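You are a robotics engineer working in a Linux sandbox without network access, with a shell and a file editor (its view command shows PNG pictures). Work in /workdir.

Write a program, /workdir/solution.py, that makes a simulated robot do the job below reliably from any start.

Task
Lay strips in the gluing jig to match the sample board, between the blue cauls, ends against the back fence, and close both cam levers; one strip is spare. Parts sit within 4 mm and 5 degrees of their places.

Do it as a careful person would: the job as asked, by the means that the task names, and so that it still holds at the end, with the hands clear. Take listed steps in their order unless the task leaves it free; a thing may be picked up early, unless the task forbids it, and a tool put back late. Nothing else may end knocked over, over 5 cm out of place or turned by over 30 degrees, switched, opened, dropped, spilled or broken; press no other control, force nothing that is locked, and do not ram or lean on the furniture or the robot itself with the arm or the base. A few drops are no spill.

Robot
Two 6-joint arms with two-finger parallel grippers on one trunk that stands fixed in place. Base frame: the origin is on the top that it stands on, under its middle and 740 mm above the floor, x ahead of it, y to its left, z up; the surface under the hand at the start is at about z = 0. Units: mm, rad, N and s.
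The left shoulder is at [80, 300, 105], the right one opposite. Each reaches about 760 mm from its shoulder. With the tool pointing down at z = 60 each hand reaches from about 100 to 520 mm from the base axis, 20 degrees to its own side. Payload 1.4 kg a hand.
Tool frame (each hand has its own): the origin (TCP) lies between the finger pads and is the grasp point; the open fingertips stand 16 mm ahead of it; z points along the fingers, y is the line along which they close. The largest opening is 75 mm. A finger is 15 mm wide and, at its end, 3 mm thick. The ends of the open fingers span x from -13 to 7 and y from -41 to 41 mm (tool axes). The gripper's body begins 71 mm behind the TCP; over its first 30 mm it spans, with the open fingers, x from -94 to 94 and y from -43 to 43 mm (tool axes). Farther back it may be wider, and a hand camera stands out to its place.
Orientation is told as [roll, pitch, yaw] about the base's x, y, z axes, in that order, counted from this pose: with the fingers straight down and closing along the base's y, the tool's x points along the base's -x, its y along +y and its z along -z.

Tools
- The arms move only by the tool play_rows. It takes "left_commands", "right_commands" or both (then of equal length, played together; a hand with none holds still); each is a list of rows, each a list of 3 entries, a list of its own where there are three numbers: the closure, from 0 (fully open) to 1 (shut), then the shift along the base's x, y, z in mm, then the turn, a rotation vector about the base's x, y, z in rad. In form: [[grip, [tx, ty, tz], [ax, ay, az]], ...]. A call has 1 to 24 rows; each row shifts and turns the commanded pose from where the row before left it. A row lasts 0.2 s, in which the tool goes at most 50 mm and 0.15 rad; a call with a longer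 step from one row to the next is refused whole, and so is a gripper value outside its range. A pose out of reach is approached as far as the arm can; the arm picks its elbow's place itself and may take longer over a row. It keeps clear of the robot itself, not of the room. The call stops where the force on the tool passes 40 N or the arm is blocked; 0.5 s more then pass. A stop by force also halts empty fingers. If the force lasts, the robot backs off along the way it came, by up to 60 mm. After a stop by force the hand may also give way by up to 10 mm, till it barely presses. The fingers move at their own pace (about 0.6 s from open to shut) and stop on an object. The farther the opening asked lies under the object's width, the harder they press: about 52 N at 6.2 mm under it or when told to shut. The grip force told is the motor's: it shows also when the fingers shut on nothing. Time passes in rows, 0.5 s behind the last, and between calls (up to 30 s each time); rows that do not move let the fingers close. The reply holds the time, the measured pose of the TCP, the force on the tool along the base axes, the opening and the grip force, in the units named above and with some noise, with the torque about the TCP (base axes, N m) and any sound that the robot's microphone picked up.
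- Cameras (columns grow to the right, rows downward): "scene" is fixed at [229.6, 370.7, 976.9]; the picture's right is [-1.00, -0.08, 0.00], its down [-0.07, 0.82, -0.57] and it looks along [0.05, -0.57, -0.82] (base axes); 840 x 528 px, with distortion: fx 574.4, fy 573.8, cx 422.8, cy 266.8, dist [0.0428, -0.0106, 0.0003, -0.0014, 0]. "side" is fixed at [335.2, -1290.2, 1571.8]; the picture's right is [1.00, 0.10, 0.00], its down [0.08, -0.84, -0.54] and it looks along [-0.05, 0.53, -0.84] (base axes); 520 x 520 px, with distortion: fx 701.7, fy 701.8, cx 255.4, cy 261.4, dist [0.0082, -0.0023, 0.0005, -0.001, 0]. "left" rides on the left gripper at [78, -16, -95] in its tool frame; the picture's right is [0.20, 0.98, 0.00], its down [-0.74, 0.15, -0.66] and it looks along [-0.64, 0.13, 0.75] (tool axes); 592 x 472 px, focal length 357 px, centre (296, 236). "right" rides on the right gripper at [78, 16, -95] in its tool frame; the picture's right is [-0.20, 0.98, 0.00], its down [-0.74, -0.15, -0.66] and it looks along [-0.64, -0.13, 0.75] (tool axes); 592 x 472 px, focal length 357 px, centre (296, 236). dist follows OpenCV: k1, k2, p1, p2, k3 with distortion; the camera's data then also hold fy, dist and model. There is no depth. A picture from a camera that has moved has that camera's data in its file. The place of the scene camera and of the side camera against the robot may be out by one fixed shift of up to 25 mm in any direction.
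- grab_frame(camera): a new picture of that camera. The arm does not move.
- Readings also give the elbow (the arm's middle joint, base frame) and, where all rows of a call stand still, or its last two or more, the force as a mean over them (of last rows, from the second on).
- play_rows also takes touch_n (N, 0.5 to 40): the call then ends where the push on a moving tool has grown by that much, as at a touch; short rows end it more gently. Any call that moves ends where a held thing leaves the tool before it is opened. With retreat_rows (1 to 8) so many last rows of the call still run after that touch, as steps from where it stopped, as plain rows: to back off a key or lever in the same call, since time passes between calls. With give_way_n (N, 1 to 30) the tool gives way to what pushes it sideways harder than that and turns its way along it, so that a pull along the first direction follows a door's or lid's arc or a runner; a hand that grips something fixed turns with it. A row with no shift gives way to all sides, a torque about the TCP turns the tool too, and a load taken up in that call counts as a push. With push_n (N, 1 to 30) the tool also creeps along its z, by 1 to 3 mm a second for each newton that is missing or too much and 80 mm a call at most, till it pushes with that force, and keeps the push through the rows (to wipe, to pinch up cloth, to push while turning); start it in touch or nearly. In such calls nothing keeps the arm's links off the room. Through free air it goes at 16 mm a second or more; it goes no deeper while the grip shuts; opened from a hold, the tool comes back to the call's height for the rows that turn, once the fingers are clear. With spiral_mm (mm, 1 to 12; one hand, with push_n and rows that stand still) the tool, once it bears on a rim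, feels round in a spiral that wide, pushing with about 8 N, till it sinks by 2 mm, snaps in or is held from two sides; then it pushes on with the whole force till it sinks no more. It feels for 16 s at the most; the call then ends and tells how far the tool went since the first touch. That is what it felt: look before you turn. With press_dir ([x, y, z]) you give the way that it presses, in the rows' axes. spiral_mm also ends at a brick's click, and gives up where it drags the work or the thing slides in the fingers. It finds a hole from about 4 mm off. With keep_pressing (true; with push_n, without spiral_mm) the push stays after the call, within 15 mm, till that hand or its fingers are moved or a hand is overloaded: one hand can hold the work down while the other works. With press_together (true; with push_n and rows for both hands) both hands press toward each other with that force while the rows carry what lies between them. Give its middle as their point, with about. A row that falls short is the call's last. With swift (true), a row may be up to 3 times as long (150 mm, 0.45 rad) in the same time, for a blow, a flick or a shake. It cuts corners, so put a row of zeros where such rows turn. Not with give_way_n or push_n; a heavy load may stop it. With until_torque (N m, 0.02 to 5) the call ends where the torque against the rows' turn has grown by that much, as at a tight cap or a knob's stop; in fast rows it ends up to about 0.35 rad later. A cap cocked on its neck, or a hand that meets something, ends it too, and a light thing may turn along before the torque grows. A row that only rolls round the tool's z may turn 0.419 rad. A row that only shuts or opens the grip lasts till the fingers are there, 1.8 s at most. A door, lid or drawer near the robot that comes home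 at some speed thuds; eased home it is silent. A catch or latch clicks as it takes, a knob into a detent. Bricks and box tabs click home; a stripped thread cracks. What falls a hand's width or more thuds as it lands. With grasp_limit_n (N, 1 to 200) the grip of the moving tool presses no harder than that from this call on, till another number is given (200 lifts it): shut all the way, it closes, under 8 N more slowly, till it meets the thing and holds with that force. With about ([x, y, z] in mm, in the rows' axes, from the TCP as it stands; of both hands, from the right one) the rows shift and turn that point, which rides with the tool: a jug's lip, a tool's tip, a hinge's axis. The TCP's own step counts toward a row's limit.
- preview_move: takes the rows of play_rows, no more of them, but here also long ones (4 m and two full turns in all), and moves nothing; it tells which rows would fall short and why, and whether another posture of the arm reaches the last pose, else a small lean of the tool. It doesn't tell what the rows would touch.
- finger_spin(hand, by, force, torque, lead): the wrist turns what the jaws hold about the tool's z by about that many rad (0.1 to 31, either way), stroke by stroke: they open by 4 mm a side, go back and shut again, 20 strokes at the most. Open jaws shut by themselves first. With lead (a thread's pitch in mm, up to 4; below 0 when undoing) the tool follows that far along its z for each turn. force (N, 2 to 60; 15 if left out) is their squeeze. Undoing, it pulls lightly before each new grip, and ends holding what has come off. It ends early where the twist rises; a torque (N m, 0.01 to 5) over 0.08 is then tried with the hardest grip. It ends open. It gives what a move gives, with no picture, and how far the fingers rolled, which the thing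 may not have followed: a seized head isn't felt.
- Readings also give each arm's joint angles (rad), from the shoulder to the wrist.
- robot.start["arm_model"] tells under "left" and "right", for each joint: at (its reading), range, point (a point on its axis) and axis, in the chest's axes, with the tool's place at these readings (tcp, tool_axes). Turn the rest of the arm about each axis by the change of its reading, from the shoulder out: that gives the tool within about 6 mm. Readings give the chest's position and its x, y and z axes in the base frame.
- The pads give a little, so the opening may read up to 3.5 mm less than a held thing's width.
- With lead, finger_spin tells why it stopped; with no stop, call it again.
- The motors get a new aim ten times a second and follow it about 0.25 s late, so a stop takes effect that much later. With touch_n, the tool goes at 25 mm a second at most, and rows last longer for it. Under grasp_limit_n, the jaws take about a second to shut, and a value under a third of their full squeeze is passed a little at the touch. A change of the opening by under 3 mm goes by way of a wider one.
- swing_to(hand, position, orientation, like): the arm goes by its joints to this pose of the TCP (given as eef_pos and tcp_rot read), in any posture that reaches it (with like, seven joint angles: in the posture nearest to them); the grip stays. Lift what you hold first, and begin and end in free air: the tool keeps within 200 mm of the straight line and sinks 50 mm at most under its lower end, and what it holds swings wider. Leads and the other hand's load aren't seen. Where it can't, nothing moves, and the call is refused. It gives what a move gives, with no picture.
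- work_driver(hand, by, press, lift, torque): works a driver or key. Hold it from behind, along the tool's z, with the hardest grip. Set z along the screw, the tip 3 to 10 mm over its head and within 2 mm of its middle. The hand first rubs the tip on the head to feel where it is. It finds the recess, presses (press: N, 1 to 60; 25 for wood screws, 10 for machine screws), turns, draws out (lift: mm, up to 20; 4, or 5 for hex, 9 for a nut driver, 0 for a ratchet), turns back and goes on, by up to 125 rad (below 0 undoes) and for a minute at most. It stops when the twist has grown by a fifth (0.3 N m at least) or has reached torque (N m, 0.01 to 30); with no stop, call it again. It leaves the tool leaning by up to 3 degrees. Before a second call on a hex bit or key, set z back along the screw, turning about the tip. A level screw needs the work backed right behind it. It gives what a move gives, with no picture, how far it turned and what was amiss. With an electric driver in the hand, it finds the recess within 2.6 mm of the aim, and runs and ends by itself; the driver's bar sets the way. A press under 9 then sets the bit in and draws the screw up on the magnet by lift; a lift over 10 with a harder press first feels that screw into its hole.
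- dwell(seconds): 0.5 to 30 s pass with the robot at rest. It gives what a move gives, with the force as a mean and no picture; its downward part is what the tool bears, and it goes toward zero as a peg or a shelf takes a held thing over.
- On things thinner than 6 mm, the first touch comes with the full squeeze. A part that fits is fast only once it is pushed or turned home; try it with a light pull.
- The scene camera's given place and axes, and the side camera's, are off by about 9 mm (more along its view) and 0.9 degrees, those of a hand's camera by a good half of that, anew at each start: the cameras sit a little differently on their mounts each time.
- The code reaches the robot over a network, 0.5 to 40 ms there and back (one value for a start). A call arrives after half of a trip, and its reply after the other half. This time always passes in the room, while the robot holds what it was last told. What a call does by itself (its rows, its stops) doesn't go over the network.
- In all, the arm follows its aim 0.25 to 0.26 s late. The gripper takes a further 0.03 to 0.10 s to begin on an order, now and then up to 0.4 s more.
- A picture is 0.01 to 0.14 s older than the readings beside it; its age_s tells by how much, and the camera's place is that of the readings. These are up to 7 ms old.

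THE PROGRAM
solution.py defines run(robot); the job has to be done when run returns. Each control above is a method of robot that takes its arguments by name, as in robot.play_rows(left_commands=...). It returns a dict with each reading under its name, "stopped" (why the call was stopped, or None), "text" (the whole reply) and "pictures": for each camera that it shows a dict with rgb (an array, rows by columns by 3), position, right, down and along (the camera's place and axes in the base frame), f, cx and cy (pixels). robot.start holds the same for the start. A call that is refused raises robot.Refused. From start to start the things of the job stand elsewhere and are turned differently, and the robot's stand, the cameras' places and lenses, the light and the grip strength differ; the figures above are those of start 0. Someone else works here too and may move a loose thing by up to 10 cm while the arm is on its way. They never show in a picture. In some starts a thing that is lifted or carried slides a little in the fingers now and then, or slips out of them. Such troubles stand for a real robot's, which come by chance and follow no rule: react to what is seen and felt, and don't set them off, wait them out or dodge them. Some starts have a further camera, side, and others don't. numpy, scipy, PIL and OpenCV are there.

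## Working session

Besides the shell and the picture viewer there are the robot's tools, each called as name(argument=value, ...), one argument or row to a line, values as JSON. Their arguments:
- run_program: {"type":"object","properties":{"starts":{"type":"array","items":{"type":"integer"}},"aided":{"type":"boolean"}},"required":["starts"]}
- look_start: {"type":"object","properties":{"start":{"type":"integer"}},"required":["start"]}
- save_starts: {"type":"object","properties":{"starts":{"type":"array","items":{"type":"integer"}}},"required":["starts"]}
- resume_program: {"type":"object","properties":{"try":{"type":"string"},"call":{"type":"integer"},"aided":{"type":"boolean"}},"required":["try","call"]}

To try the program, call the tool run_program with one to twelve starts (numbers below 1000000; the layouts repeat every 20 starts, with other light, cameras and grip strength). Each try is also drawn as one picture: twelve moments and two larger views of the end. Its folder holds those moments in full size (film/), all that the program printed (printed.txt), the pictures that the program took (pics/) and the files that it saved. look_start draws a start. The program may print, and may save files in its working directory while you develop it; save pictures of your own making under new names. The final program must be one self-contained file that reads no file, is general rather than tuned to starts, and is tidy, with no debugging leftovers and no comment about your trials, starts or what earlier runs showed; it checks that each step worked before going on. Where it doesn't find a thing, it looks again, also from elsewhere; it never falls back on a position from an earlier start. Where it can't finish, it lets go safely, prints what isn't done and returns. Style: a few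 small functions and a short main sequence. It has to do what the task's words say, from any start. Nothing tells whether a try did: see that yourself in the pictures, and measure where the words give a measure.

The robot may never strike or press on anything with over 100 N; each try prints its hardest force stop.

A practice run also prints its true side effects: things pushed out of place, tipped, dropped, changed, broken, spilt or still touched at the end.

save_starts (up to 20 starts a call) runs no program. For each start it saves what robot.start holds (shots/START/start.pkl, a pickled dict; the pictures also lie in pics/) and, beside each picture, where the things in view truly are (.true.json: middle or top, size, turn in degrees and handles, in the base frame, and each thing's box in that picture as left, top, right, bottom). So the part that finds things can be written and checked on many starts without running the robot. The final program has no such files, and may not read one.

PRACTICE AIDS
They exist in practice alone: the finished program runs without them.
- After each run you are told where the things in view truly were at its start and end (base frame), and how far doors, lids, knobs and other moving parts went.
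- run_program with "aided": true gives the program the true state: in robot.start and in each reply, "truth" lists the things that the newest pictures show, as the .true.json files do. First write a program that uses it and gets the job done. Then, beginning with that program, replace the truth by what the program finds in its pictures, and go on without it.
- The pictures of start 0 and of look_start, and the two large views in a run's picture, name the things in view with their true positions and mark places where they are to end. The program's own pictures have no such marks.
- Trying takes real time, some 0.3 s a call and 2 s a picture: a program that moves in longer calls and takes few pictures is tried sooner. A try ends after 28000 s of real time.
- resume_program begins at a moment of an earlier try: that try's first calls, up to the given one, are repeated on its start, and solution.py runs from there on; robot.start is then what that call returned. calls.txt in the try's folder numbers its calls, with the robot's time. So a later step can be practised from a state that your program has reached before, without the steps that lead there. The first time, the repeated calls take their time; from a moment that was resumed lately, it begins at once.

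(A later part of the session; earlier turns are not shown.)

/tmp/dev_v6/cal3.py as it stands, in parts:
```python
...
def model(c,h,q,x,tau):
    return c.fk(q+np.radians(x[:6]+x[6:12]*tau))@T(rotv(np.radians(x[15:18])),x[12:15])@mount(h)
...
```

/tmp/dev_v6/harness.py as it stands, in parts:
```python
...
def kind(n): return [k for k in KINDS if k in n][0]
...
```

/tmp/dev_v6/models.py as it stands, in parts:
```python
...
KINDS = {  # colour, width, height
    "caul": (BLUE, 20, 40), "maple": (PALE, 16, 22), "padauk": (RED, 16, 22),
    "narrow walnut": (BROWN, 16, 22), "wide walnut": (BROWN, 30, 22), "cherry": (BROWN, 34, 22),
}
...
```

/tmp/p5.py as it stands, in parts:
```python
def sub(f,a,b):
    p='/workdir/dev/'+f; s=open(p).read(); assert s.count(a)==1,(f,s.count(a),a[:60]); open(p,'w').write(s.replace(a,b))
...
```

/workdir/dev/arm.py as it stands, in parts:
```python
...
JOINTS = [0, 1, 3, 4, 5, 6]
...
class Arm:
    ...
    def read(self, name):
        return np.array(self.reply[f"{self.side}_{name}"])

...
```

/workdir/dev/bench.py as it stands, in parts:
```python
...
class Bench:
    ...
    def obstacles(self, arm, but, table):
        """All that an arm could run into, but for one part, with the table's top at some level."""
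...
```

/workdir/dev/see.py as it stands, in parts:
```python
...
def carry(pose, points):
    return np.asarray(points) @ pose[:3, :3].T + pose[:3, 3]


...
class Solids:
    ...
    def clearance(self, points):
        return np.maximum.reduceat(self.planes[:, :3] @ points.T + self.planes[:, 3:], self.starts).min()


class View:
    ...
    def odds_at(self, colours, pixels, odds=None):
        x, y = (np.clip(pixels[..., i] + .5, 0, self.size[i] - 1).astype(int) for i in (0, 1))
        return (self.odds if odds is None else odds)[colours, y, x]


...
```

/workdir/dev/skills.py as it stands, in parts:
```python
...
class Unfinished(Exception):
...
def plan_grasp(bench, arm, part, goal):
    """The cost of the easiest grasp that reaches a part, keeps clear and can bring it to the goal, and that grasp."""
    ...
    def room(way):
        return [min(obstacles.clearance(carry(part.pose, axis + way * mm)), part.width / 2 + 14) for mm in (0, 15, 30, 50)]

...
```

```bash
cd /workdir/dev; cat arm.py bench.py
```

```text
# ---------------------------------------------------------------- the arms

JOINTS = [0, 1, 3, 4, 5, 6]
LEADS = np.array([[-.3, -.95, -.8, -.65, -.45, -.65], [.3, .85, .5, .5, .45, .65]]) * DEG  # against joint friction
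SLACK = np.array([.08, .08, .08, .15, .15, .3]) * DEG  # joint errors too small to correct
DOWN = frame([0, 0, 0], np.diag([-1., 1, -1]))
LOCAL_ERROR = np.r_[[1.] * 3, [.3 * DEG] * 3]  # what joint offsets and a shift don't explain
FINGERTIP = 13.5
SHORTFALL = r"short by (\d+\.?\d*) mm and (\d+\.?\d*) rad"


class Setback(Exception):
    """A step didn't work out."""


def hand_pose(place, yaw=0.0, lean=0.0, roll=0.0):
    """The tool pointing down, then leaning forward and rolled to the left, seen along its heading."""
    return frame(place, turn([0, 0, yaw]) @ turn([roll, 0, 0]) @ turn([0, -lean, 0])) @ DOWN


def shifted(pose, x=0, y=0, z=0):
    return frame([x, y, z]) @ pose


def between(one, two):
    """The twist that takes one pose to another."""
    step = inv(one) @ two
    return np.r_[step[:3, 3], turn_of(step)]


class Arm:
    """One arm, with a running estimate of how its true pose differs from its readings."""

    def __init__(self, robot, side):
        model = robot.start["arm_model"][side]
        chest = frame(robot.start["chest position"], np.transpose(robot.start["chest axes"]))
        self.robot, self.side, self.reply = robot, side, robot.start
        self.zero, self.limits, points, axes = (np.array(model[key])[JOINTS] for key in ("at", "range", "point", "axis"))
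        self.points, self.axes = carry(chest, points), axes @ chest[:3, :3].T / norm(axes, axis=1)[:, None]
        self.tip = chest @ from_axes(model["tcp"], model["tool_axes"])
        self.base = self.points[0] * [1, 1, 0]
        s = 1 if side == "right" else -1
        mount = [[-.203 * s, .979, 0], [-.738, -.153 * s, -.657], [-.643, -.133 * s, .754]]
        self.tool = Body("tool", [], np.eye(4))
        self.camera = Body("camera", [], from_axes([77.5, 16.4 * s, -95], mount), self.tool)
        self.camera.loosen((4, 4, 4), (.5, .5, .5))
        self.error = np.zeros(15)  # joint offsets, a shift, and a local twist of the tool
        self.doubt = np.diag(np.r_[np.array([1, 1, 1, 2, 2, 2]) * DEG, 15, 15, 15, LOCAL_ERROR] ** 2)
        self.aim, self.opening, self.held = self.joints(), 75, None
        self.tucked = self.solve(hand_pose(self.base + [250, 0, 165], 0, 10 * DEG))[0]
        self.seen_at = self.tucked
        slope = self.slope(self.solve(hand_pose(self.base + [300, 0, 100]))[0])[:3]
        gain = self.doubt @ slope.T @ inv(slope @ self.doubt @ slope.T + 36 * np.eye(3))
        self.doubt -= gain @ slope @ self.doubt
        self.tool.pose = self.pose()

    def read(self, name):
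        return np.array(self.reply[f"{self.side}_{name}"])

    def joints(self):
        return self.read("joint angles")[JOINTS]

    def chain(self, joints):
        """The tool's pose at these joint angles, and each joint's axis and a point on it."""
        pose, lines = np.eye(4), []
        for axis, point, angle in zip(self.axes, self.points, joints - self.zero):
            lines.append((pose[:3, :3] @ axis, carry(pose, point)))
            axes = turn(axis * angle)
            pose = pose @ frame(point - axes @ point, axes)
        return pose @ self.tip, np.array(lines)

    def pose(self, joints=None, error=None):
        """Where the tool truly is at these readings."""
        joints, error = self.joints() if joints is None else joints, self.error if error is None else error
        return frame(error[6:9]) @ self.chain(joints + error[:6])[0] @ twist(error[9:])

    def slope(self, joints):
        """How the tool's pose changes with each of the errors."""
        pose = self.pose(joints)
        return np.array([between(pose, self.pose(joints, self.error + step)) for step in 1e-4 * np.eye(15)]).T / 1e-4

    def solve(self, pose):
        """The readings that bring the tool nearest to a pose, and whether they reach it."""
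        goal = frame(-self.error[6:9]) @ pose @ inv(twist(self.error[9:]))
        x, y = goal[:2, 3] - self.base[:2]
        joints = np.array([np.arctan2(y, x) * self.axes[0, 2], .3, 1.3, 1.3, np.pi / 2, 0])
        low, high = (self.limits + [2.5 * DEG, -2.5 * DEG]).T
        low[2] = 26 * DEG
        for _ in range(30):
            now, lines = self.chain(joints + self.error[:6])
            miss = np.r_[goal[:3, 3] - now[:3, 3], 150 * turn_of(goal @ inv(now))]
            slope = np.c_[np.cross(lines[:, 0], now[:3, 3] - lines[:, 1]), 150 * lines[:, 0]]
            step = slope @ miss
            for _ in range(3):
                slope[((joints <= low) & (step < 0)) | ((joints >= high) & (step > 0))] = 0
                step = np.linalg.solve(slope @ slope.T + (50 + 20 * norm(miss)) * np.eye(6), slope @ miss)
            joints = np.clip(joints + step / max(1, 2 * abs(step).max()), low, high)
            if abs(step).max() < 2e-4:
                break
        return joints, norm(miss) < 1

    def expect(self):
        """Let what is known of the local error fade with the way gone since the last picture."""
        keep = np.r_[np.ones(9), np.full(6, np.exp(-norm(self.joints() - self.seen_at) / .8))]
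        self.error, self.seen_at = self.error * keep, self.joints()
        self.doubt = self.doubt * np.outer(keep, keep) + np.diag((1 - keep ** 2) * np.r_[np.zeros(9), LOCAL_ERROR] ** 2)
        self.doubt[9:, 9:] += np.diag(LOCAL_ERROR ** 2) / 10
        self.place_tool()

    def place_tool(self):
        """Put the tool's body where the readings say, with the doubt that goes with them."""
        slope = self.slope(self.joints())
        self.tool.pose, self.tool.doubt = self.pose(), slope @ self.doubt @ slope.T

    def learn(self):
        """Take over what a picture has told of the tool's body."""
        slope = self.slope(self.joints())
        before = slope @ self.doubt @ slope.T
        gain = self.doubt @ slope.T @ inv(before)
        for _ in range(2):
            self.error = self.error + gain @ between(self.pose(), self.tool.pose)
        self.doubt = self.doubt - gain @ (before - self.tool.doubt) @ gain.T

    def sync(self):
        """Make the present pose the commanded one."""
        self.aim = self.joints()
        try:
            self.reply = self.robot.swing_to(hand=self.side, position=list(self.read("eef_pos")),
                                             orientation=list(self.read("tcp_rot")))
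        except self.robot.Refused:
            pass
        self.tool.pose = self.pose()

    def play(self, aims, **options):
        """Send the joint aims, one for each row."""
        poses = [self.chain(aim)[0] for aim in [self.aim, *aims]]
        rows = []
        for one, two in zip(poses, poses[1:]):
            shift, spin = two[:3, 3] - one[:3, 3], turn_of(two @ inv(one))
            count = int(max(norm(shift) / 49, norm(spin) / .148)) + 1
            rows += [[1 - self.opening / 75, list(shift / count), list(spin / count)]] * count
        self.aim = aims[-1]
        for i in range(0, len(rows), 24):
            try:
                self.reply = self.robot.play_rows(**{f"{self.side}_commands": rows[i:i + 24]}, **options)
            except self.robot.Refused as refusal:
                self.sync()
                raise Setback(f"the {self.side} arm: {refusal}")
            short = [float(mm) + 30 * float(rad) for mm, rad in re.findall(SHORTFALL, self.reply["text"])]
            trouble = self.reply["stopped"] or (max(short, default=0) > 4 and "a pose is out of reach")
            if trouble or (short and len(rows) <= 24):
                self.sync()
            if trouble:
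                raise Setback(f"the {self.side} arm: {trouble}")
        self.tool.pose = self.pose()

    def follow(self, path, step=35):
        """Go through joint readings, at most so many mm a row, leading each joint by its friction."""
        path = np.array([self.joints(), *path])
        path = np.vstack([np.linspace(a, b, 6, endpoint=False) for a, b in zip(path, path[1:])] + [path[-1]])
        places, change = np.array([self.chain(joints)[0][:3, 3] for joints in path]), np.diff(path, axis=0)
        elbow_pace = .07 * np.maximum(path[1:, 2] - 10 * DEG, 8 * DEG)  # a nearly straight elbow strays if hurried
        legs = np.max([norm(np.diff(places, axis=0), axis=1) / step, norm(change, axis=1) * 240 / step,
                       abs(change[:, 2]) / elbow_pace], 0)
        count = int(legs.sum() * 1.2) + 1
        share = np.arange(1, count + 1) / count
        times = (share - np.sin(2 * np.pi * share) / 30) * legs.sum()
        goals = np.array([np.interp(times, np.r_[0, legs.cumsum()], joint) for joint in path.T]).T
        lead, start, aims = np.clip(self.aim - path[0], *(2.2 * LEADS)), path[0], []
        for goal in goals:
            lead = np.where(goal > start + SLACK, np.maximum(lead, LEADS[1]), lead)
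            lead = np.where(goal < start - SLACK, np.minimum(lead, LEADS[0]), lead)
            start = np.where(abs(goal - start) > SLACK, goal, start)
            aims.append(np.clip(start + lead, *self.limits.T))
        self.play(aims + aims[-1:] * (3 if path[-1, 2] < 45 * DEG else 1))

    def move(self, pose, within=None, step=20):
        """Go straight to a pose, and correct till the tool is within so many mm of it."""
        start = self.pose()
        change = between(start, pose)
        count = int(norm(change[:3]) / 20) + 1
        path = [self.solve(start @ twist(change * k / count))[0] for k in range(1, count + 1)]
        self.follow(path, step)
        for _ in range(4 if within else 0):
            if norm(between(self.pose(), self.pose(path[-1])) * [1, 1, 1, 50, 50, 50]) > within:
                self.follow(path[-1:], step)

    def shove(self, shift):
        """Move the aim on by a shift, so that the soft arm presses that way; give how far the tool went."""
        start = self.pose()
        change = self.solve(frame(shift) @ start)[0] - self.solve(start)[0]
        self.play([np.clip(self.aim + change * share, *self.limits.T) for share in (.33, .67, 1, 1)])
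        return (self.pose()[:3, 3] - start[:3, 3]) @ shift / norm(shift)

    def grip(self, opening, **options):
        """Set the fingers and give the width that they come to."""
        self.opening = float(np.clip(opening, 0, 75))
        self.play([self.aim] * 4, **options)
        return float(self.read("width"))


# ---------------------------------------------------------------- the bench as the robot knows it

def skin(shapes):
    return np.vstack([shape.edges[::6, :3] for shape in shapes] + [shape.corners for shape in shapes])


HAND = [box(DARK, (-94, 12), (-45, 45), (-101, -71)), box(DARK, (12, 100), (-43, 43), (-115, -71)),
        box(DARK, (-75, 30), (-45, 45), (-240, -101))]
CROSSBAR = 8.3, 0, -64  # the gripper's body hides all that a hand's picture shows below this point
HAND_SKIN = np.vstack([shape.edges[::12, :3] for shape in HAND] + [shape.corners for shape in HAND])


def hand_points(opening, held=None):
    """Points all over the gripper and what it holds, in the tool's frame."""
    shapes = make_fingers(None, opening).shapes
    fingers = [Shape(DARK, np.r_[tip.corners + [0, 0, 2.5], root.corners]) for tip, root in (shapes[:2], shapes[2:])]
    return np.vstack([HAND_SKIN, skin(fingers)] + ([carry(held.pose, skin(held.shapes))] if held else []))


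class Bench:
    """The arms, the jig, the sample and the parts, each as it was last seen."""

    def __init__(self, robot):
        self.robot, self.arms = robot, [Arm(robot, side) for side in ("left", "right")]
        self.jig, self.levers, self.sample, self.parts = None, [], [], []
        self.lost, self.not_found, self.searches, self.misses = [], [], 0, 0
        self.fixed_cameras = [name for name in ("scene", "side") if name in robot.start["pictures"]]
        self.cameras, self.calibrated, self.working = {}, set(), None
        posts = [drum(DARK, *arm.base[:2], 52, (0, 200)) for arm in self.arms] + [drum(DARK, 0, 0, 58, (0, 400))]
        self.posts = Body("robot", posts, np.eye(4))

    def bodies(self):
        return ([self.jig] if self.jig else []) + self.levers + self.sample + self.parts

    def other(self, arm):
        return self.arms[arm is self.arms[0]]

    def obstacles(self, arm, but, table):
        """All that an arm could run into, but for one part, with the table's top at some level."""
        other = self.other(arm)
        hand = Body("hand", HAND + make_fingers(None, other.read("width")).shapes, other.pose())
        room = [self.posts, Body("table", [box(TABLE, (-999, 999), (-1500, 1500), (-999, table))], np.eye(4))]
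        room += [Body("wall", [box(TABLE, (WALL, 999), (-1500, 1500), (0, 999))], self.jig.pose)] if self.jig else []
        room += [] if self.working is other else [hand]  # a working hand is parked before this arm moves
        return Solids([body for body in room + self.bodies() if body is not but])

    def strain(self, arm, poses):
        """How awkward the worst of these poses is for an arm; endless if out of reach or too near the robot."""
        worst = 0
        for pose in poses:
            cramp = max(0, 27 - Solids([self.posts]).clearance(carry(pose, HAND_SKIN)))
            joints, reached = arm.solve(pose)
            if cramp > 17 or not reached:
                return np.inf
            stretch, wrench = max(0, 45 - joints[2] / DEG), max(0, abs(joints[5]) / DEG - 90)
            worst = max(worst, cramp ** 2 / 10 + stretch ** 2 / 20 + wrench / 15)
        return worst

    def easiest(self, arm, options):
        """Of several lists of poses, the one that an arm reaches best; earlier ones are preferred."""
        return options[np.argmin([self.strain(arm, poses) + k / 4 for k, poses in enumerate(options)])]

    # ------------------------------------------------------------ looking

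    def hand_view(self, arm):
        picture = self.robot.grab_frame(camera=arm.side)["pictures"][arm.side]
        arm.expect()
        _, down, far = carry(inv(arm.camera.pose), CROSSBAR)
        view = View(dict(picture, rgb=picture["rgb"][:int(picture["cy"] + picture["f"] * down / far)]), arm.camera)
        view.fingers = make_fingers(arm.tool, arm.read("width"))
        view.classify(self.bodies() + [view.fingers])
        view.allow_glare(self.bodies())
        return view

    def fixed_view(self, name):
        picture = self.robot.grab_frame(camera=name)["pictures"][name]
        given = from_axes(picture["position"], [picture[key] for key in ("right", "down", "along")])
        view = View(picture, self.cameras.get(name) or Body(name, [], given))
        view.classify(self.bodies())
        return view

    def calibrate(self, arm):
        """Find the hand camera's place on the gripper from where it sees the fingers."""
        for opening in (35, 75):
            arm.grip(opening)
            view = self.hand_view(arm)
            view.odds[DARK] = np.clip((-.25 - view.tone[..., 2]) / .3, 0, 1) * (abs(view.tone[..., 0] - .1) < .25)
            view.odds[TABLE] = 1 - view.odds[DARK]
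            fit(view, [view.fingers], [arm.camera])
        self.calibrated.add(arm)

    def align(self, arm, view, movers, subject):
        """Fit the hand and the movers to a picture, looking farther afield for the subject."""
        bodies, before = self.bodies() + [view.fingers], {body: (body.pose, body.doubt) for body in movers}

        def fit_anew():
            arm.place_tool()
            for body in before:
                body.pose, body.doubt = before[body]
            return fit(view, bodies, [arm.tool, *movers])

        outline = fit_anew()
        count, share = outline.support(self.jig)
        if count > 100 and share < .45:
            arm.doubt[9:, 9:] += np.diag(6 * LOCAL_ERROR) ** 2
            outline = fit_anew()
        if subject and relocate(view, bodies, subject):
            before[subject] = subject.pose, subject.doubt
            outline = fit_anew()
        if outline.support(*self.bodies())[1] > .4:
            arm.learn()
        arm.place_tool()
        return outline

    def look(self, arm, at=None, also=(), search=False):
        """Take a picture with the hand; correct the hand and the things in it, and note parts that are gone."""
        view = self.hand_view(arm)
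        bodies = self.bodies() + [view.fingers]
        shown = {part: cover(view, bodies, part, [])[1] for part in self.parts if not part.seated}
        movers = [*also, *(part.unsettle(1) for part in shown if shown[part] > .1 or part is at)]
        view.outline = self.align(arm, view, movers, at)

        def missing(body):
            count, share = view.outline.support(body)
            return count > 25 and share < .35

        for lever in filter(missing, self.levers):
            read_lever(view, bodies, lever)
        gone = [part for part in shown if shown[part] > .35 and part.parent is None and missing(part)
                and norm((part.pose - view.camera.world())[:3, 3]) < 380]
        self.parts = [part for part in self.parts if part not in gone]
        if at in gone:
            self.lose(at)
        if gone or search:
            self.add(find_parts(view, self.bodies() + [view.fingers]))
        view.camera, view.fingers = view.camera.frozen(), view.fingers.frozen()
        return view

    def lose(self, part):
        """Strike a part off the list, and note where to look for it."""
        self.parts = [other for other in self.parts if other is not part]
        self.lost.append(Part(part.name, flat(*part.world()[:2, 3], heading(part.world()), 15)))

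    def add(self, parts):
        """List parts; each may be one that was lost nearby."""
        for part in parts:
            self.parts.append(part)
            same = [lost for lost in self.lost if may_be(part, lost, 130)]
            self.lost = [lost for lost in self.lost if lost not in same[:1]]

    def survey(self, name):
        """Take a picture with a fixed camera, and bring the list of parts up to date."""
        view = self.fixed_view(name)
        if name not in self.cameras:
            seen = find_jig(view)
            if seen is None:
                return None
            view.camera.pose = self.jig.pose @ inv(seen[0].pose) @ view.camera.pose
            self.cameras[name] = view.camera.loosen((10, 10, 10), (.5, .5, .5))
            view.classify(self.bodies())
        fit(view, self.bodies(), [view.camera])
        view.allow_glare(self.bodies())
        self.parts = [part for part in self.parts
                      if part.seated or part.parent or cover(view, self.bodies(), part, [TABLE])[0] < .6]
        self.add([part.unsettle(4) for part in find_parts(view, self.bodies())])
        return view

    # ------------------------------------------------------------ moving

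    def travel(self, arm, pose, margin=22):
        """Go to a pose on the shortest way that keeps clear, drawing the arm in where needed."""
        points = np.r_[hand_points(arm.opening, arm.held), hand_points(arm.read("width"))]
        obstacles, ends = self.obstacles(arm, arm.held, 30), (arm.joints(), arm.solve(pose)[0])
        drawn = [[q + share * (arm.tucked - q) * [0, 1, 1, 1, 1, 0] for share in (0, .25, .5, .75, 1)] for q in ends]
        ways = [np.array([ends[0], one, two, ends[1]]) for one, two in product(*drawn)]
        ways.sort(key=lambda way: norm(np.diff(way, axis=0), axis=1).sum())

        @cache
        def room_at(*joints):
            return obstacles.clearance(carry(arm.pose(np.array(joints)), points))

        def spare(way):
            steps = np.vstack([np.linspace(a, b, int(norm(b - a) / .07) + 1, endpoint=False)
                               for a, b in zip(way, way[1:])])
            return min(room_at(*q) - min(margin, *(room_at(*end) - 3 + 40 * norm(q - end) for end in ends))
                       for q in steps)

        way = next((way for way in ways if spare(way) >= 0), None)
        arm.follow((max(ways, key=spare) if way is None else way)[1:])

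    def park(self, arm, bearing=35, out=200):
        """Raise a hand so many degrees to the arm's own side and so far out."""
        outward = flat(*arm.base[:2], bearing * DEG * np.sign(arm.base[1]))
        self.travel(arm, outward @ hand_pose([out, 0, 175], 0, 7 * DEG))

    def use(self, arm):
        """Get the other arm out of the way and this one ready."""
        if self.working is not arm:
            self.park(self.other(arm))
            self.working = arm
        if arm not in self.calibrated:
            self.park(arm, -55, 300)
            self.calibrate(arm)
            self.look(arm)
```

```bash
cd /workdir/dev; sed -n 1,330p skills.py
```

```text
# ---------------------------------------------------------------- looking for parts

class Unfinished(Exception):
    """The job can't be brought to its end."""


VIEWS = sorted((min(yaw % 180, -yaw % 180) / 9 + (height - 125) / 50 + abs(lean + 4) / 25 + aside / 12,
                yaw * DEG, lean * DEG, height, aside)
               for yaw in range(0, 360, 30) for lean in (-12, 5, 22, 35) for height in (125, 200) for aside in (0, 60, 140))


def look_over(bench, arm, pose, **options):
    """Look at a place from well above, as nearly along its x and as squarely as the arm can."""
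    bench.use(arm)
    arm.opening, best = 75, (np.inf, None)
    obstacles, points, out = bench.obstacles(arm, None, 30), hand_points(75), (pose[:3, 3] - arm.base)[:2]
    for cost, yaw, lean, height, aside in VIEWS:
        aim = shifted(pose, *out / norm(out) * aside * np.sign(400 - norm(out)))
        view = aim @ hand_pose([0, 0, 0], yaw, lean) @ frame([64, 0, -height])
        if cost < best[0] and obstacles.clearance(carry(view, points)) > 15:
            best = min(best, (cost + bench.strain(arm, [view]), view), key=lambda plan: plan[0])
    if best[1] is None:
        raise Setback("there is no room to look from")
    bench.travel(arm, best[1])
    return bench.look(arm, **options)


def arm_for(bench, pose):
    """The main arm if a place is within its reach, else the nearer one."""
    return min(bench.arms, key=lambda arm: max(norm(pose[:3, 3] - arm.base), 560))


def hunt(bench, lost):
    """Look for a part round its last place, from more and more sides; true once pictures agree on how it lies."""
    arm, views, guesses = arm_for(bench, lost.pose), [], []
    for along, yaw in ((0, 90), (0, 0), (0, 45), (90, 90), (-90, 90), (0, 135)):
        middle = guesses[0] if guesses else lost.pose @ flat(along, 0)
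        views.append(look_over(bench, arm, middle @ flat(0, 0, yaw * DEG)))
        places = guess_places(views[-1], bench.bodies() + [views[-1].fingers], [lost.name], (0, BED + 2, 34))
        guesses += [pose for _, pose in places if norm((pose - lost.pose)[:2, 3]) < 200][:3]
        if guesses:
            part, seen = find_stray(views[-3:], bench.bodies(), lost.name, guesses)
            guesses = [flat(*part.pose[:2, 3], heading(part.pose), 20)] if seen else []
            if seen > 1:
                part.measured = part.on_side or part.askew
                bench.add([part])
                return True
    return False


def surveys(bench):
    """Pictures of the fixed cameras, with the main arm swung to one side and then to the other."""
    bench.use(bench.arms[0])
    for bearing in (-60, 50):
        bench.park(bench.arms[0], bearing)
        yield from filter(None, map(bench.survey, bench.fixed_cameras))


def look_around(bench, slot):
    """Look for the part that a slot needs, step by step from more places."""
    yield
    views = []
    for view in surveys(bench):
        yield views.append(view)
    for part in [part for part in bench.parts if part.colour == slot.colour and not part.measured]:
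        view = look_over(bench, arm_for(bench, part.pose), part.pose, at=part.unsettle(2.5))
        yield identify(view, bench.bodies() + [view.fingers], part)
    for view in views:
        for _, pose in guess_places(view, bench.bodies(), [slot.name], [0])[:3]:
            yield look_over(bench, arm_for(bench, pose), pose @ flat(0, 0, 90 * DEG), search=True)
    yield hunt(bench, slot)
    for arm, out, bearing in product(bench.arms, (220, 450), range(-70, 81, 30)):
        pose = flat(*arm.base[:2], bearing * DEG) @ flat(out, 0)
        if arm is arm_for(bench, pose) and norm(pose[:3, 3] - carry(bench.jig.pose, JIG_MIDDLE)) < 520:
            yield look_over(bench, arm, pose @ flat(0, 0, 90 * DEG * (out < 300)), search=True)


# ---------------------------------------------------------------- taking parts up and putting them down

def backed(pose, mm):
    return pose @ frame([0, 0, -mm])


GRASPS = sorted((abs(back) / 25 + abs(lean - 3) / 8 + abs(roll) / 3 + flip / 3, flip, back, lean * DEG, roll * DEG)
                for flip in (0, np.pi) for back in range(-80, 81, 20)
                for lean in (-18, -10, 0, 10, 18, 26) for roll in range(-30, 31, 10))


def plan_grasp(bench, arm, part, goal):
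    """The cost of the easiest grasp that reaches a part, keeps clear and can bring it to the goal, and that grasp."""
    obstacles, best = bench.obstacles(arm, part, -5), (np.inf, None)
    hands = {extra: hand_points(part.width + extra) for extra in (28, 20, 15, 11)}
    for cost, flip, back, lean, roll in GRASPS:
        tips = max(part.height - 16, 4) if part.height > 30 or part.askew else max(part.height - 18, 4)
        tips = max(tips, 3 + (part.width / 2 + 10) * abs(np.sin(roll)))
        if cost >= best[0] or tips + part.width / 2 * abs(np.sin(roll)) > part.height - 4:
            continue
        grip = hand_pose([-back, 0, tips - part.height / 2 + FINGERTIP], 0, lean, roll)
        pose = part.pose @ flat(0, 0, flip) @ grip
        if norm(backed(pose, 140)[:2, 3] - arm.base[:2]) > 560:
            continue
        room, extra = max((min(extra / 2, obstacles.clearance(carry(pose, hands[extra])) + 2), extra) for extra in hands)
        cost += max(0, 9 - room) ** 2 / 8
        if room > 1 and cost < best[0]:
            ends = [] if goal is None else [goal @ flat(-12, 0) @ hand_pose(grip[:3, 3], 0, lean)]
            cost += bench.strain(arm, [pose, backed(pose, 45), *ends])
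            best = min(best, (cost, (flip, grip, part.width + extra)), key=lambda plan: plan[0])
    return best


def approach(bench, arm, part, goal):
    """Bring the open fingers over a part, looking at it till it is where they expect it; give the grasp's pose."""
    for back, height in ((40, 85), (0, 42), (0, 42), (0, 42)):
        grasp = plan_grasp(bench, arm, part, goal)[1]
        if grasp is None:
            raise Setback(f"no grasp reaches the {part.name}")
        flip, grip, opening = grasp
        part.turn_frame([0, 0, flip])
        planned, arm.opening = part.pose, 75 if back else opening
        bench.travel(arm, planned @ grip @ frame([back, 0, -height]))
        view = bench.look(arm, at=part.unsettle(2.5), search=bool(back))
        filled = cover(view, view.outline.bodies, part, [part.colour])[0]
        if part in bench.parts and (view.outline.support(part)[1] < .35 or filled < .2):
            bench.lose(part)
        if part not in bench.parts:
            raise Setback(f"the {part.name} isn't where it was")
        if back:
            name = part.name
            identify(view, view.outline.bodies, part)
            if part.name != name:
                raise Setback(f"what seemed a {name} is a {part.name}")
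        if not back and norm(between(planned, part.pose) * [.5, 1, 1, 20, 100, 100]) < 6:
            break
    return part.pose @ grip


def close_on(arm, part, pose):
    """Lower the open fingers round a part and shut them; give the width that they come to."""
    slant = abs(pose[:3, 2] @ part.pose[:3, 1])
    for mm in (28, 14, 0) if slant > .25 else (28, 0):
        arm.move(backed(pose, mm), within=2.2, step=12)
    if between(arm.pose(), pose)[2] > 10:
        raise Setback(f"the fingers met something on their way down to the {part.name}")
    if slant > .25 and part.height < 30:  # slanting fingers must sink as they close, or the upper one passes over
        arm.move(frame(-14 * slant * part.pose[:3, 2]) @ pose)
        arm.grip(min(part.width + 14, arm.opening - 3))
    return arm.grip(0) + .7


def grasp(bench, arm, part, goal):
    """Take hold of a part, and check by its width that it is what it seemed."""
    bench.misses += 1
    pose, opening = approach(bench, arm, part, goal), arm.opening
    width, part.measured = close_on(arm, part, pose), True
    miss, other, name, on_side = min((abs(width - kind[1 + on_side]), name != part.name, name, on_side)
                                     for name, kind in KINDS.items() if kind[0] == part.colour for on_side in (False, True))
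    if miss > 2.8:
        bench.lose(part)
    else:
        bench.misses, part.on_side = 0, on_side
        part.rename(name)
    if miss > 2.8 or other:
        arm.grip(opening + 4)
        raise Setback(f"what the fingers closed on is {width:.0f} mm wide")
    local = inv(arm.pose()) @ part.pose
    along = local[:3, 0] * [1, 0, 1] / norm(local[[0, 2], 0])
    part.pose = frame(local[:3, 3] * [1, 0, 1], np.transpose([along, [0, 1, 0], np.cross(along, [0, 1, 0])]))
    part.doubt = np.diag([0, 0, 9, 0, 1e-3, 0]) * part.askew
    part.parent, part.askew, arm.held = arm.tool, False, part


def check_hold(bench, arm):
    """See how the held part sits in the fingers."""
    if abs(arm.read("width") - arm.held.width) > 4:
        raise Setback(f"the {arm.held.name} has slipped")
    bench.look(arm, at=arm.held.loosen((3, .4, 1.5), (.7, 2, .4)))


def pick(bench, arm, part, goal):
    bench.use(arm)
    grasp(bench, arm, part, goal)
    arm.move(shifted(backed(arm.pose(), 20), z=35))
    check_hold(bench, arm)


def lower(bench, arm, goal):
    """Bring the held part to just above a goal, checking twice how it sits in the fingers."""
    part = arm.held
    bench.travel(arm, shifted(goal, z=50) @ inv(part.pose))
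    check_hold(bench, arm)
    arm.move(shifted(goal, z=42) @ inv(part.pose), within=3)
    arm.move(shifted(goal, z=5) @ inv(part.pose), within=2)
    check_hold(bench, arm)


def let_go(arm, level):
    """Open just enough to leave the held part where it stands, and draw the fingers out."""
    part, arm.held = arm.held, None
    part.lay_level(level)
    arm.grip(part.width + 7)
    arm.move(shifted(arm.pose(), z=48))


def free_spots(bench, part):
    """Free places on the table that both arms reach, the best first."""
    obstacles, spots = Solids([body for body in [bench.posts] + bench.bodies() if body is not part]), []
    for x, y, yaw in product(range(200, 481, 20), range(-280, 281, 20), range(0, 360, 15)):
        spot = flat(x, y, yaw * DEG, part.height / 2)
        away = [norm(spot[:3, 3] - arm.base) for arm in bench.arms]
        if 180 < min(away) and max(away) < 520:
            room = obstacles.clearance(carry(spot, AXIS * 1.1)) - part.width / 2
            spots += [(sum(np.maximum(away, 380)) / 30 - min(room, 35) / 3, len(spots), spot)] * int(room > 10)
    return [spot for *_, spot in sorted(spots)]


def set_aside(bench, arm):
    """Put the held part down on the table, where the main arm can take it up."""
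    part, main = arm.held, bench.arms[0]
    bench.use(arm)
    bench.survey(bench.fixed_cameras[0])
    obstacles, points = bench.obstacles(arm, part, -30), hand_points(part.width + 7)
    for bearable, spot in product((2, 20), free_spots(bench, part)):
        pose = spot @ inv(part.pose)
        if obstacles.clearance(carry(pose, points)) > 4 and bench.strain(arm, [pose]) < bearable \
                and plan_grasp(bench, main, Part(part.name, spot), None)[0] < 7 + bearable:
            lower(bench, arm, spot)
            arm.move(shifted(spot, z=-4) @ inv(part.pose), step=10)
            arm.sync()
            part.relays += 1
            return let_go(arm, 0)
    raise Unfinished(f"there is no free place for the {part.name}")


def hand_over(bench, giver, goal):
    """Pass a part that lay on its side to the other hand, which takes it by its proper sides."""
    part, taker = giver.held, bench.other(giver)
    way = np.sign(taker.base[1])
    if taker not in bench.calibrated:
        bench.use(taker)
    bench.use(giver)
    meetings = [[frame([x, 0, 165], turn([way * 45 * DEG, 0, 0])) @ inv(part.pose)] for x in (330, 290, 370)]
    bench.travel(giver, *bench.easiest(giver, meetings))
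    check_hold(bench, giver)
    upright = Part(part.name, part.world(), on_side=True, askew=True)
    upright.turn_frame([-way * 90 * DEG, 0, 0])
    bench.parts[bench.parts.index(part)], bench.working = upright.unsettle(3), None
    try:
        grasp(bench, taker, upright, goal)
    except Setback:
        bench.parts = [other for other in bench.parts if other is not upright] + [part]
        taker.move(backed(taker.pose(), 50))
        raise
    giver.held = None
    giver.grip(part.width + 25)
    giver.move(backed(giver.pose(), 60))
    bench.use(taker)
    check_hold(bench, taker)


def fingertips(pose, place, lean=0.0, roll=0.0):
    """The tool's pose that puts the shut fingertips at a place in some frame."""
    return backed(pose @ hand_pose(place, 0, lean * DEG, roll * DEG), FINGERTIP)


def plan_stroke(bench, arm, part, places):
    """The handiest pose that sets the shut fingertips on one of some places in a part's frame, if any does."""
    obstacles, points = bench.obstacles(arm, None, -5), hand_points(0)
    yaws = heading(part.pose), heading(part.pose) + np.pi, np.arctan2(*(part.pose[:3, 3] - arm.base)[1::-1])
    tips = [fingertips(frame(carry(part.pose, place), turn([0, 0, yaw])), [lean / 8, 0, 0], lean)
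            for place in places for lean in (0, -10, -20, 15, 30, 45) for yaw in yaws]
    tips = [[tip] for tip in tips if obstacles.clearance(carry(shifted(tip, z=5), points)) > 1]
    tip = bench.easiest(arm, tips) if tips else []
    return tip if bench.strain(arm, tip) < np.inf else []


def stroke(bench, arm, part, tip, shift):
    """Set the shut fingertips down on or beside a part, and move them by a shift."""
    bench.use(arm)
    arm.opening, before = 0, part.pose
    bench.travel(arm, shifted(tip, z=45))
    bench.look(arm, also=[part.unsettle(1)] if part.seated else [])
    tip = shifted(tip, *(part.pose - before)[:3, 3])
    arm.move(shifted(tip, z=22), within=3)
    arm.move(shifted(tip, z=7), within=2)
    arm.move(shifted(tip, z=-5))
    gone = 0
    for _ in range(int(norm(shift) / 8) + 10):
        if gone < norm(shift):
            gone += arm.shove(8 * shift / norm(shift))
    arm.sync()
    arm.move(shifted(arm.pose(), z=45))


def on_top(part):
    return [(along, 0, part.height / 2) for along in (0, 70, -70)]


def behind(part, way):
    """Places from which a part can be pushed one way, in its own frame."""
    return [-way * (np.array([LENGTH, part.width, 0]) / 2 + gap) + [along * way[1], 0, 12 - part.height / 2]
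            for along in (0, 70, -70) for gap in (13, 27)]


def work_free(bench, part):
    """Push, or else drag, a part that can't be grasped toward where there is most room; true if there is a way."""
    arm, axis, bench.misses = arm_for(bench, part.pose), AXIS * 1.1 + [0, 0, 2], 0
    obstacles = Solids([body for body in [bench.posts] + bench.bodies() if body is not part])

    def room(way):
        return [min(obstacles.clearance(carry(part.pose, axis + way * mm)), part.width / 2 + 14) for mm in (0, 15, 30, 50)]

    ways = [way for way in np.r_[np.eye(3)[:2], -np.eye(3)[:2]] if min(room(way)) > min(room(way)[0], part.width / 2) - 3]
    ways.sort(key=lambda way: max(400, norm(carry(part.pose, 50 * way) - arm.base)) / 3 - sum(room(way)))
    for way, places in [(way, behind(part, way)) for way in ways] + [(way, on_top(part)) for way in ways]:
        for tip in plan_stroke(bench, arm, part, places):
            stroke(bench, arm, part, tip, 62 * part.pose[:3, :3] @ way * [1, 1, 0])
            part.pose = part.pose @ frame(45 * way)
            bench.lose(part)
            return True
    return False


def candidates(bench, slot, laid):
    """The free parts of a slot's kind; if some lie astray, those alone."""
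    parts = [part for part in bench.parts if part.name == slot.name and part not in laid
             and not any(may_be(part, lost, 30) for lost in bench.not_found)]
    return [part for part in parts if part.askew or part.pose[2, 3] > part.height / 2 + 5] or parts
```

```bash
cd /workdir/dev; sed -n 331,625p skills.py
```

```text
def plan_fetch(bench, slot, parts):
    """The cost, arm, part and goal of the handiest way to fetch one of these parts."""
    main, helper = bench.arms
    best = np.inf, None, parts[0], None
    for direct, part in product((True, False), parts):
        arm, detour = main if direct != part.on_side else helper, 0 if direct else 9 + 30 * part.relays
        goal = slot.pose if direct and arm is main else None
        if detour < best[0]:
            best = min(best, (plan_grasp(bench, arm, part, goal)[0] + detour, arm, part, goal), key=lambda plan: plan[0])
    return best


def fetch(bench, slot, laid):
    """Take up a part of the kind that a slot needs, or move one to where it can be taken."""
    for _ in look_around(bench, slot):
        parts = candidates(bench, slot, laid)
        if parts:
            cost, arm, part, goal = plan_fetch(bench, slot, parts)
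            part.seated = False
            if (cost == np.inf or bench.misses > 2) and work_free(bench, part):
                return
            if cost == np.inf:
                raise Unfinished(f"the {part.name} can't be got at")
            return pick(bench, arm, part, goal)
    bench.not_found, bench.searches = [], bench.searches + 1
    if bench.searches > 2:
        raise Unfinished(f"no {slot.name} was found")


# ---------------------------------------------------------------- filling the jig

def make_slots(jig, names):
    """Where each part is to lie, from the side fence on, and how wide a gap the fingers need beside it."""
    slots, y, beside = [], SIDE_FENCE, 28
    for name in ["caul", *names, "caul"]:
        _, width, height = KINDS[name]
        slots.append(Part(name, jig.pose @ flat(BACK_FENCE - LENGTH / 2, y - width / 2, 0, BED + height / 2)))
        slots[-1].gap = 10 if height > beside + 14 else 13 + (beside - height + 18) / 4
        y, beside = y - width, height
    return slots


def offset(part, slot):
    """How far a part lies from a slot: along it, across it, and in degrees."""
    local = inv(slot.pose) @ part.world()
    return np.array([*local[:2, 3], (heading(local) / DEG + 90) % 180 - 90])


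def laid_parts(bench, slots):
    """The parts that lie in or just beside their slots, from the side fence on."""
    laid = []
    for slot in slots:
        fitting = [part for part in bench.parts if part.name == slot.name and part not in laid
                   and not (part.parent or part.askew or part.on_side) and abs((part.pose - slot.pose)[2, 3]) < 4
                   and np.all(abs(offset(part, slot) + [12, 15, 0]) < [26, 21, 10])]
        if not fitting:
            break
        laid.append(max(fitting, key=lambda part: offset(part, slot)[1]))
    return laid


def lay(bench, arm, slot):
    """Lower the held part beside its slot, slide it against the back fence and let go."""
    part = arm.held
    bench.use(arm)
    lower(bench, arm, slot.pose @ flat(-12, -slot.gap))
    arm.move(slot.pose @ flat(4, -slot.gap) @ inv(part.pose), step=8)
    if (part.world() - slot.pose)[2, 3] > 11:
        bench.misses += 1
        if bench.misses > 1:
            arm.sync()
            let_go(arm, BED)
            bench.lose(part)
        raise Setback(f"the {part.name} doesn't come down on the jig's bed")
    gone = np.inf
    for _ in range(6):
        last, gone = gone, arm.shove(5 * slot.pose[:3, 0])
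        if last + gone < 3.5 and offset(part, slot)[0] > -4:
            break
    let_go(arm, BED)
    part.pose = slot.pose @ flat(0, offset(part, slot)[1])
    arm.grip(0)
    bench.look(arm, at=part)


def push_sideways(bench, arm, part, slot):
    """Push a laid part against its neighbour with the tips of the shut fingers."""
    short, side, skew = offset(part, slot)
    roll, wide = 15 * (part.width < part.height), part.width / 2 + 3
    way = [(side - 9, part.height + 14), (side - 9, part.height + 8), (side - 8, 5), (2, 5), (-6, 6), (-9, 60)]
    poses = bench.easiest(arm, [[fingertips(slot.pose, [min(short, 0) - 5, y - wide, z - part.height / 2], lean, roll)
                                 for y, z in way] for lean in (0, -10, -20)])
    arm.opening = 0
    bench.travel(arm, poses[0])
    arm.move(poses[1], within=2.5)
    arm.move(poses[2], within=2.5)
    arm.move(poses[3], step=8)
    arm.shove(5 * slot.pose[:3, 1])
    arm.move(poses[4])
    arm.move(poses[5])


def inspect(bench, arm, part, slot):
    """Look across the jig at a part that should now sit in its slot, so that the ends of all show well."""
    part.pose, part.doubt, part.seated, arm.opening = slot.pose, np.zeros((6, 6)), False, 0
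    others = [other.loosen((2, 0, 0)) for other in bench.parts if other.seated]
    views = [[slot.pose @ flat(0, 0, yaw * DEG) @ hand_pose([-25, 0, 85])] for yaw in (90, -90)]
    bench.travel(arm, *bench.easiest(arm, views))
    bench.look(arm, at=part.unsettle(2), also=others)
    part.seated = abs(offset(part, slot)[1]) < 4 and abs(offset(part, slot)[2]) < 2


def seat_step(bench, arm, laid, slots):
    """Push or drag one laid part that isn't home yet; true if there is none."""
    ends = [offset(part, slot)[0] for part, slot in zip(laid, slots)]
    for part, slot, end in zip(laid, slots, ends):
        part.seated |= part is not laid[-1]
        if part.seated:
            part.pose = slot.pose @ flat(min(end, 2), 0)
        short = np.clip(np.median(ends), -2, 1) - end
        if part.nudges < 6 and (short > 2.7 or not part.seated):
            part.nudges += 1
            bench.use(arm)
            if part.seated:
                for tip in plan_stroke(bench, arm, part, on_top(part)):
                    stroke(bench, arm, part, tip, (short + 25) * slot.pose[:3, 0])
            else:
                push_sideways(bench, arm, part, slot)
            inspect(bench, arm, part, slot)
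            return False
    return True


def fill_step(bench, slots):
    """Do the next thing that filling the jig needs; true once all slots are right."""
    main, laid = bench.arms[0], laid_parts(bench, slots)
    holder = next((arm for arm in bench.arms if arm.held), None)
    if holder:
        slot, part = slots[min(len(laid), len(slots) - 1)], holder.held
        if part.on_side and bench.misses < 3:
            hand_over(bench, holder, None if holder is main else slot.pose)
        elif holder is main and part.name == slot.name and not part.on_side:
            lay(bench, main, slot)
        else:
            set_aside(bench, holder)
    elif bench.lost:
        lost = bench.lost.pop()
        if not hunt(bench, lost):
            bench.not_found.append(lost)
    elif seat_step(bench, main, laid, slots):
        if len(laid) == len(slots):
            return True
        knocked = [lever for lever in bench.levers if lever_angle(lever) < LEVER_OPEN - 20 * DEG]
        if knocked:
            swing_step(bench, knocked[0], LEVER_OPEN)
        else:
            fetch(bench, slots[len(laid)], laid)
    return False


# ---------------------------------------------------------------- the levers

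def lever_angle(lever):
    return (heading(lever.pose) + 1.5 * np.pi) % (2 * np.pi) - 1.5 * np.pi


def swing_step(bench, lever, goal):
    """Swing a lever to an angle by its handle; true once it is seen there."""
    arm, pivot = bench.arms[0], bench.jig.pose @ frame(lever.pose[:3, 3])
    view = look_over(bench, arm, pivot @ flat(-25, -25, 0, 50))
    seen, angle = read_lever(view, view.outline.bodies, lever), lever_angle(lever)
    if seen and abs(angle - goal) < 5 * DEG:
        return True
    angles = np.linspace(angle, goal + 9 * DEG * np.sign(goal - (LEVER_OPEN + LEVER_SHUT) / 2), 9)
    grips = [frame([LEVER_LENGTH, 0, 76], turn([0, -tilt * DEG, 0])) @ hand_pose([0, 0, 0], yaw * DEG)
             for tilt in (0, 8) for yaw in (130, 100, 160, 70, 40)]
    arc = bench.easiest(arm, [[pivot @ flat(0, 0, at) @ grip for at in angles] for grip in grips])
    arm.opening = 45
    bench.travel(arm, shifted(arc[0], z=45))
    bench.look(arm, also=[lever.loosen(degrees=(0, 0, 2))])
    arm.move(shifted(arc[0], z=26), within=3)
    arm.move(arc[0], within=3)
    if arm.grip(0) > 12:
        lever.pose = flat(*lever.pose[:2, 3], goal)
        arm.follow([arm.solve(pose)[0] for pose in arc[1:]], step=8)
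        arm.sync()
    arm.grip(45)
    arm.move(shifted(arm.pose(), z=45))
    return False


def shut_step(bench):
    """Swing each lever that isn't shut; true once both are seen shut."""
    return all([swing_step(bench, lever, LEVER_SHUT) for lever in bench.levers])


# ---------------------------------------------------------------- the job

def recover(bench):
    """After a setback, note a part that slipped, let go of what isn't to be carried, and lift the hands."""
    for arm in bench.arms:
        if arm.held and abs(arm.grip(0) - arm.held.width) > 4:
            bench.lose(arm.held)
            arm.held = None
        if not arm.held and arm.opening == 0 and arm.read("width") > 8:
            arm.grip(arm.read("width") + 20)
        if arm.pose()[2, 3] < 90:
            arm.move(backed(arm.pose(), 50))


def keep_at(bench, step, what, tries):
    """Repeat a step till it says that nothing is left to do."""
    troubled = False
    for _ in range(tries):
        try:
            if troubled:
                recover(bench)
            troubled = False
            if step():
                return
        except Setback as trouble:
            print("setback:", trouble)
            troubled = True
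    raise Unfinished(what)


def locate_jig(bench):
    """Where the fixed cameras see the jig; the arms move aside if it doesn't show."""
    for bearing in (70, -10, 35):
        for name in bench.fixed_cameras:
            seen = find_jig(bench.fixed_view(name))
            if seen:
                return flat(*seen[0].pose[:2, 3], heading(seen[0].pose))
        for arm in bench.arms:
            bench.park(arm, bearing)
    raise Unfinished("the jig wasn't found")


def set_up(bench):
    """Find the jig, make the arm nearer to it the main one, and tie that arm's camera to the jig."""
    for arm in bench.arms:
        arm.sync()
    jig, *levers = make_jig(locate_jig(bench))
    bench.jig, bench.levers, bench.sample = jig, levers, make_sample(jig)
    bench.arms.sort(key=lambda arm: norm(carry(jig.pose, JIG_MIDDLE) - arm.base))
    main, helper = bench.arms
    bench.park(helper)
    bench.working = main
    bench.travel(main, jig.pose @ hand_pose([10, 130, 130], lean=5 * DEG))
    bench.calibrate(main)
    bench.look(main, also=[jig.loosen((16, 16, 0), (0, 0, 1))])


def sample_views(bench):
    yield from list(surveys(bench))
    for y in (161, 100, 220):
        bench.travel(bench.arms[0], bench.jig.pose @ hand_pose([190, y, 250], lean=35 * DEG))
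        yield bench.look(bench.arms[0])


def study_sample(bench):
    """The strips of the sample board, read from as many places as it takes to be sure."""
    votes = Counter()
    for view in sample_views(bench):
        margin, names = read_sample(view, bench.sample[1])
        votes[tuple(names)] += margin
        if 2 * max(votes.values()) - sum(votes.values()) > 60:
            break
    return max(votes, key=votes.get)


def withdraw(bench):
    """Put down what a hand still holds, and draw both hands clear; true once they are."""
    for arm in bench.arms:
        if arm.held:
            set_aside(bench, arm)
        bench.park(arm)
    return True


def run(robot):
    bench = Bench(robot)
    try:
        set_up(bench)
        slots = make_slots(bench.jig, study_sample(bench))
        keep_at(bench, lambda: fill_step(bench, slots), "the jig isn't filled", 130)
        keep_at(bench, lambda: shut_step(bench), "the levers aren't both shut", 6)
        print("done")
    except (Unfinished, Setback) as reason:
        print("not done:", reason)
    try:
        keep_at(bench, lambda: withdraw(bench), "the hands aren't clear", 3)
    except Unfinished as reason:
        print("not done:", reason)
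```

```bash
cd /workdir/dev; cp -r /workdir/dev/{see,models,arm,bench,skills}.py /tmp/ 2>/dev/null; awk 'length>120 {print FILENAME":"FNR": "length": "$0}' see.py models.py arm.py bench.py skills.py; cat /tmp/p5.py
```

```text
models.py:174: 121:     return sum(view.odds_at(colour, pixels).sum() for colour in colours) / max(len(pixels), 1), len(pixels) / len(points)
arm.py:40: 121:         self.zero, self.limits, points, axes = (np.array(model[key])[JOINTS] for key in ("at", "range", "point", "axis"))
skills.py:11: 124:                for yaw in range(0, 360, 30) for lean in (-12, 5, 22, 35) for height in (125, 200) for aside in (0, 60, 140))
skills.py:104: 121:         room, extra = max((min(extra / 2, obstacles.clearance(carry(pose, hands[extra])) + 2), extra) for extra in hands)
skills.py:158: 124:                                      for name, kind in KINDS.items() if kind[0] == part.colour for on_side in (False, True))
skills.py:312: 123:         return [min(obstacles.clearance(carry(part.pose, axis + way * mm)), part.width / 2 + 14) for mm in (0, 15, 30, 50)]
skills.py:314: 122:     ways = [way for way in np.r_[np.eye(3)[:2], -np.eye(3)[:2]] if min(room(way)) > min(room(way)[0], part.width / 2) - 3]
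skills.py:340: 121:             best = min(best, (plan_grasp(bench, arm, part, goal)[0] + detour, arm, part, goal), key=lambda plan: plan[0])
def sub(f,a,b):
    p='/workdir/dev/'+f; s=open(p).read(); assert s.count(a)==1,(f,s.count(a),a[:60]); open(p,'w').write(s.replace(a,b))
def span(f,a,b,new):
    p='/workdir/dev/'+f; s=open(p).read(); assert s.count(a)==1,(f,s.count(a),a[:60]); i=s.index(a); j=s.index(b,i); open(p,'w').write(s[:i]+new+s[j:])
```

```bash
cd /workdir/dev; cat > /tmp/wrap.py <<'EOF'
exec(open('/tmp/p5.py').read())
sub('models.py','''    return sum(view.odds_at(colour, pixels).sum() for colour in colours) / max(len(pixels), 1), len(pixels) / len(points)
''','''    odds = sum(view.odds_at(colour, pixels).sum() for colour in colours)
    return odds / max(len(pixels), 1), len(pixels) / len(points)
''')
sub('arm.py','''        self.zero, self.limits, points, axes = (np.array(model[key])[JOINTS] for key in ("at", "range", "point", "axis"))
''','''        self.zero, self.limits, points, axes = (np.array(model[key])[JOINTS]
                                                for key in ("at", "range", "point", "axis"))
''')
sub('skills.py','''               for yaw in range(0, 360, 30) for lean in (-12, 5, 22, 35) for height in (125, 200) for aside in (0, 60, 140))
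''','''               for yaw in range(0, 360, 30) for lean in (-12, 5, 22, 35)
               for height in (125, 200) for aside in (0, 60, 140))
''')
sub('skills.py','''        room, extra = max((min(extra / 2, obstacles.clearance(carry(pose, hands[extra])) + 2), extra) for extra in hands)
''','''        room, extra = max((min(extra / 2, obstacles.clearance(carry(pose, hand)) + 2), extra)
                          for extra, hand in hands.items())
''')
sub('skills.py','''                                     for name, kind in KINDS.items() if kind[0] == part.colour for on_side in (False, True))
''','''                                     for name, kind in KINDS.items() if kind[0] == part.colour
                                     for on_side in (False, True))
''')
sub('skills.py','''        return [min(obstacles.clearance(carry(part.pose, axis + way * mm)), part.width / 2 + 14) for mm in (0, 15, 30, 50)]
''','''        return [min(obstacles.clearance(carry(part.pose, axis + way * mm)), part.width / 2 + 14)
                for mm in (0, 15, 30, 50)]
''')
sub('skills.py','''    ways = [way for way in np.r_[np.eye(3)[:2], -np.eye(3)[:2]] if min(room(way)) > min(room(way)[0], part.width / 2) - 3]
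''','''    ways = [way for way in np.r_[np.eye(3)[:2], -np.eye(3)[:2]]
            if min(room(way)) > min(room(way)[0], part.width / 2) - 3]
''')
sub('skills.py','''            best = min(best, (plan_grasp(bench, arm, part, goal)[0] + detour, arm, part, goal), key=lambda plan: plan[0])
''','''            cost = plan_grasp(bench, arm, part, goal)[0] + detour
            best = min(best, (cost, arm, part, goal), key=lambda plan: plan[0])
''')
EOF
python3 /tmp/wrap.py; awk 'length>120 {print FILENAME":"FNR": "length}' see.py models.py arm.py bench.py skills.py; python3 build.py final; cd /workdir; python3 -c "import solution; print(solution.run)"; python3 -m pyflakes solution.py 2>&1 | head; grep -n "open(\|pickle\|truth\|imwrite\|/workdir" solution.py; rm -rf /workdir/__pycache__; mkdir -p /tmp/dev_v7; cp dev/{see,models,arm,bench,skills}.py /tmp/dev_v7/
```

```text
1771 lines
<function run at 0x7fb5bb0f8a40>
python3.13: No module named pyflakes
```

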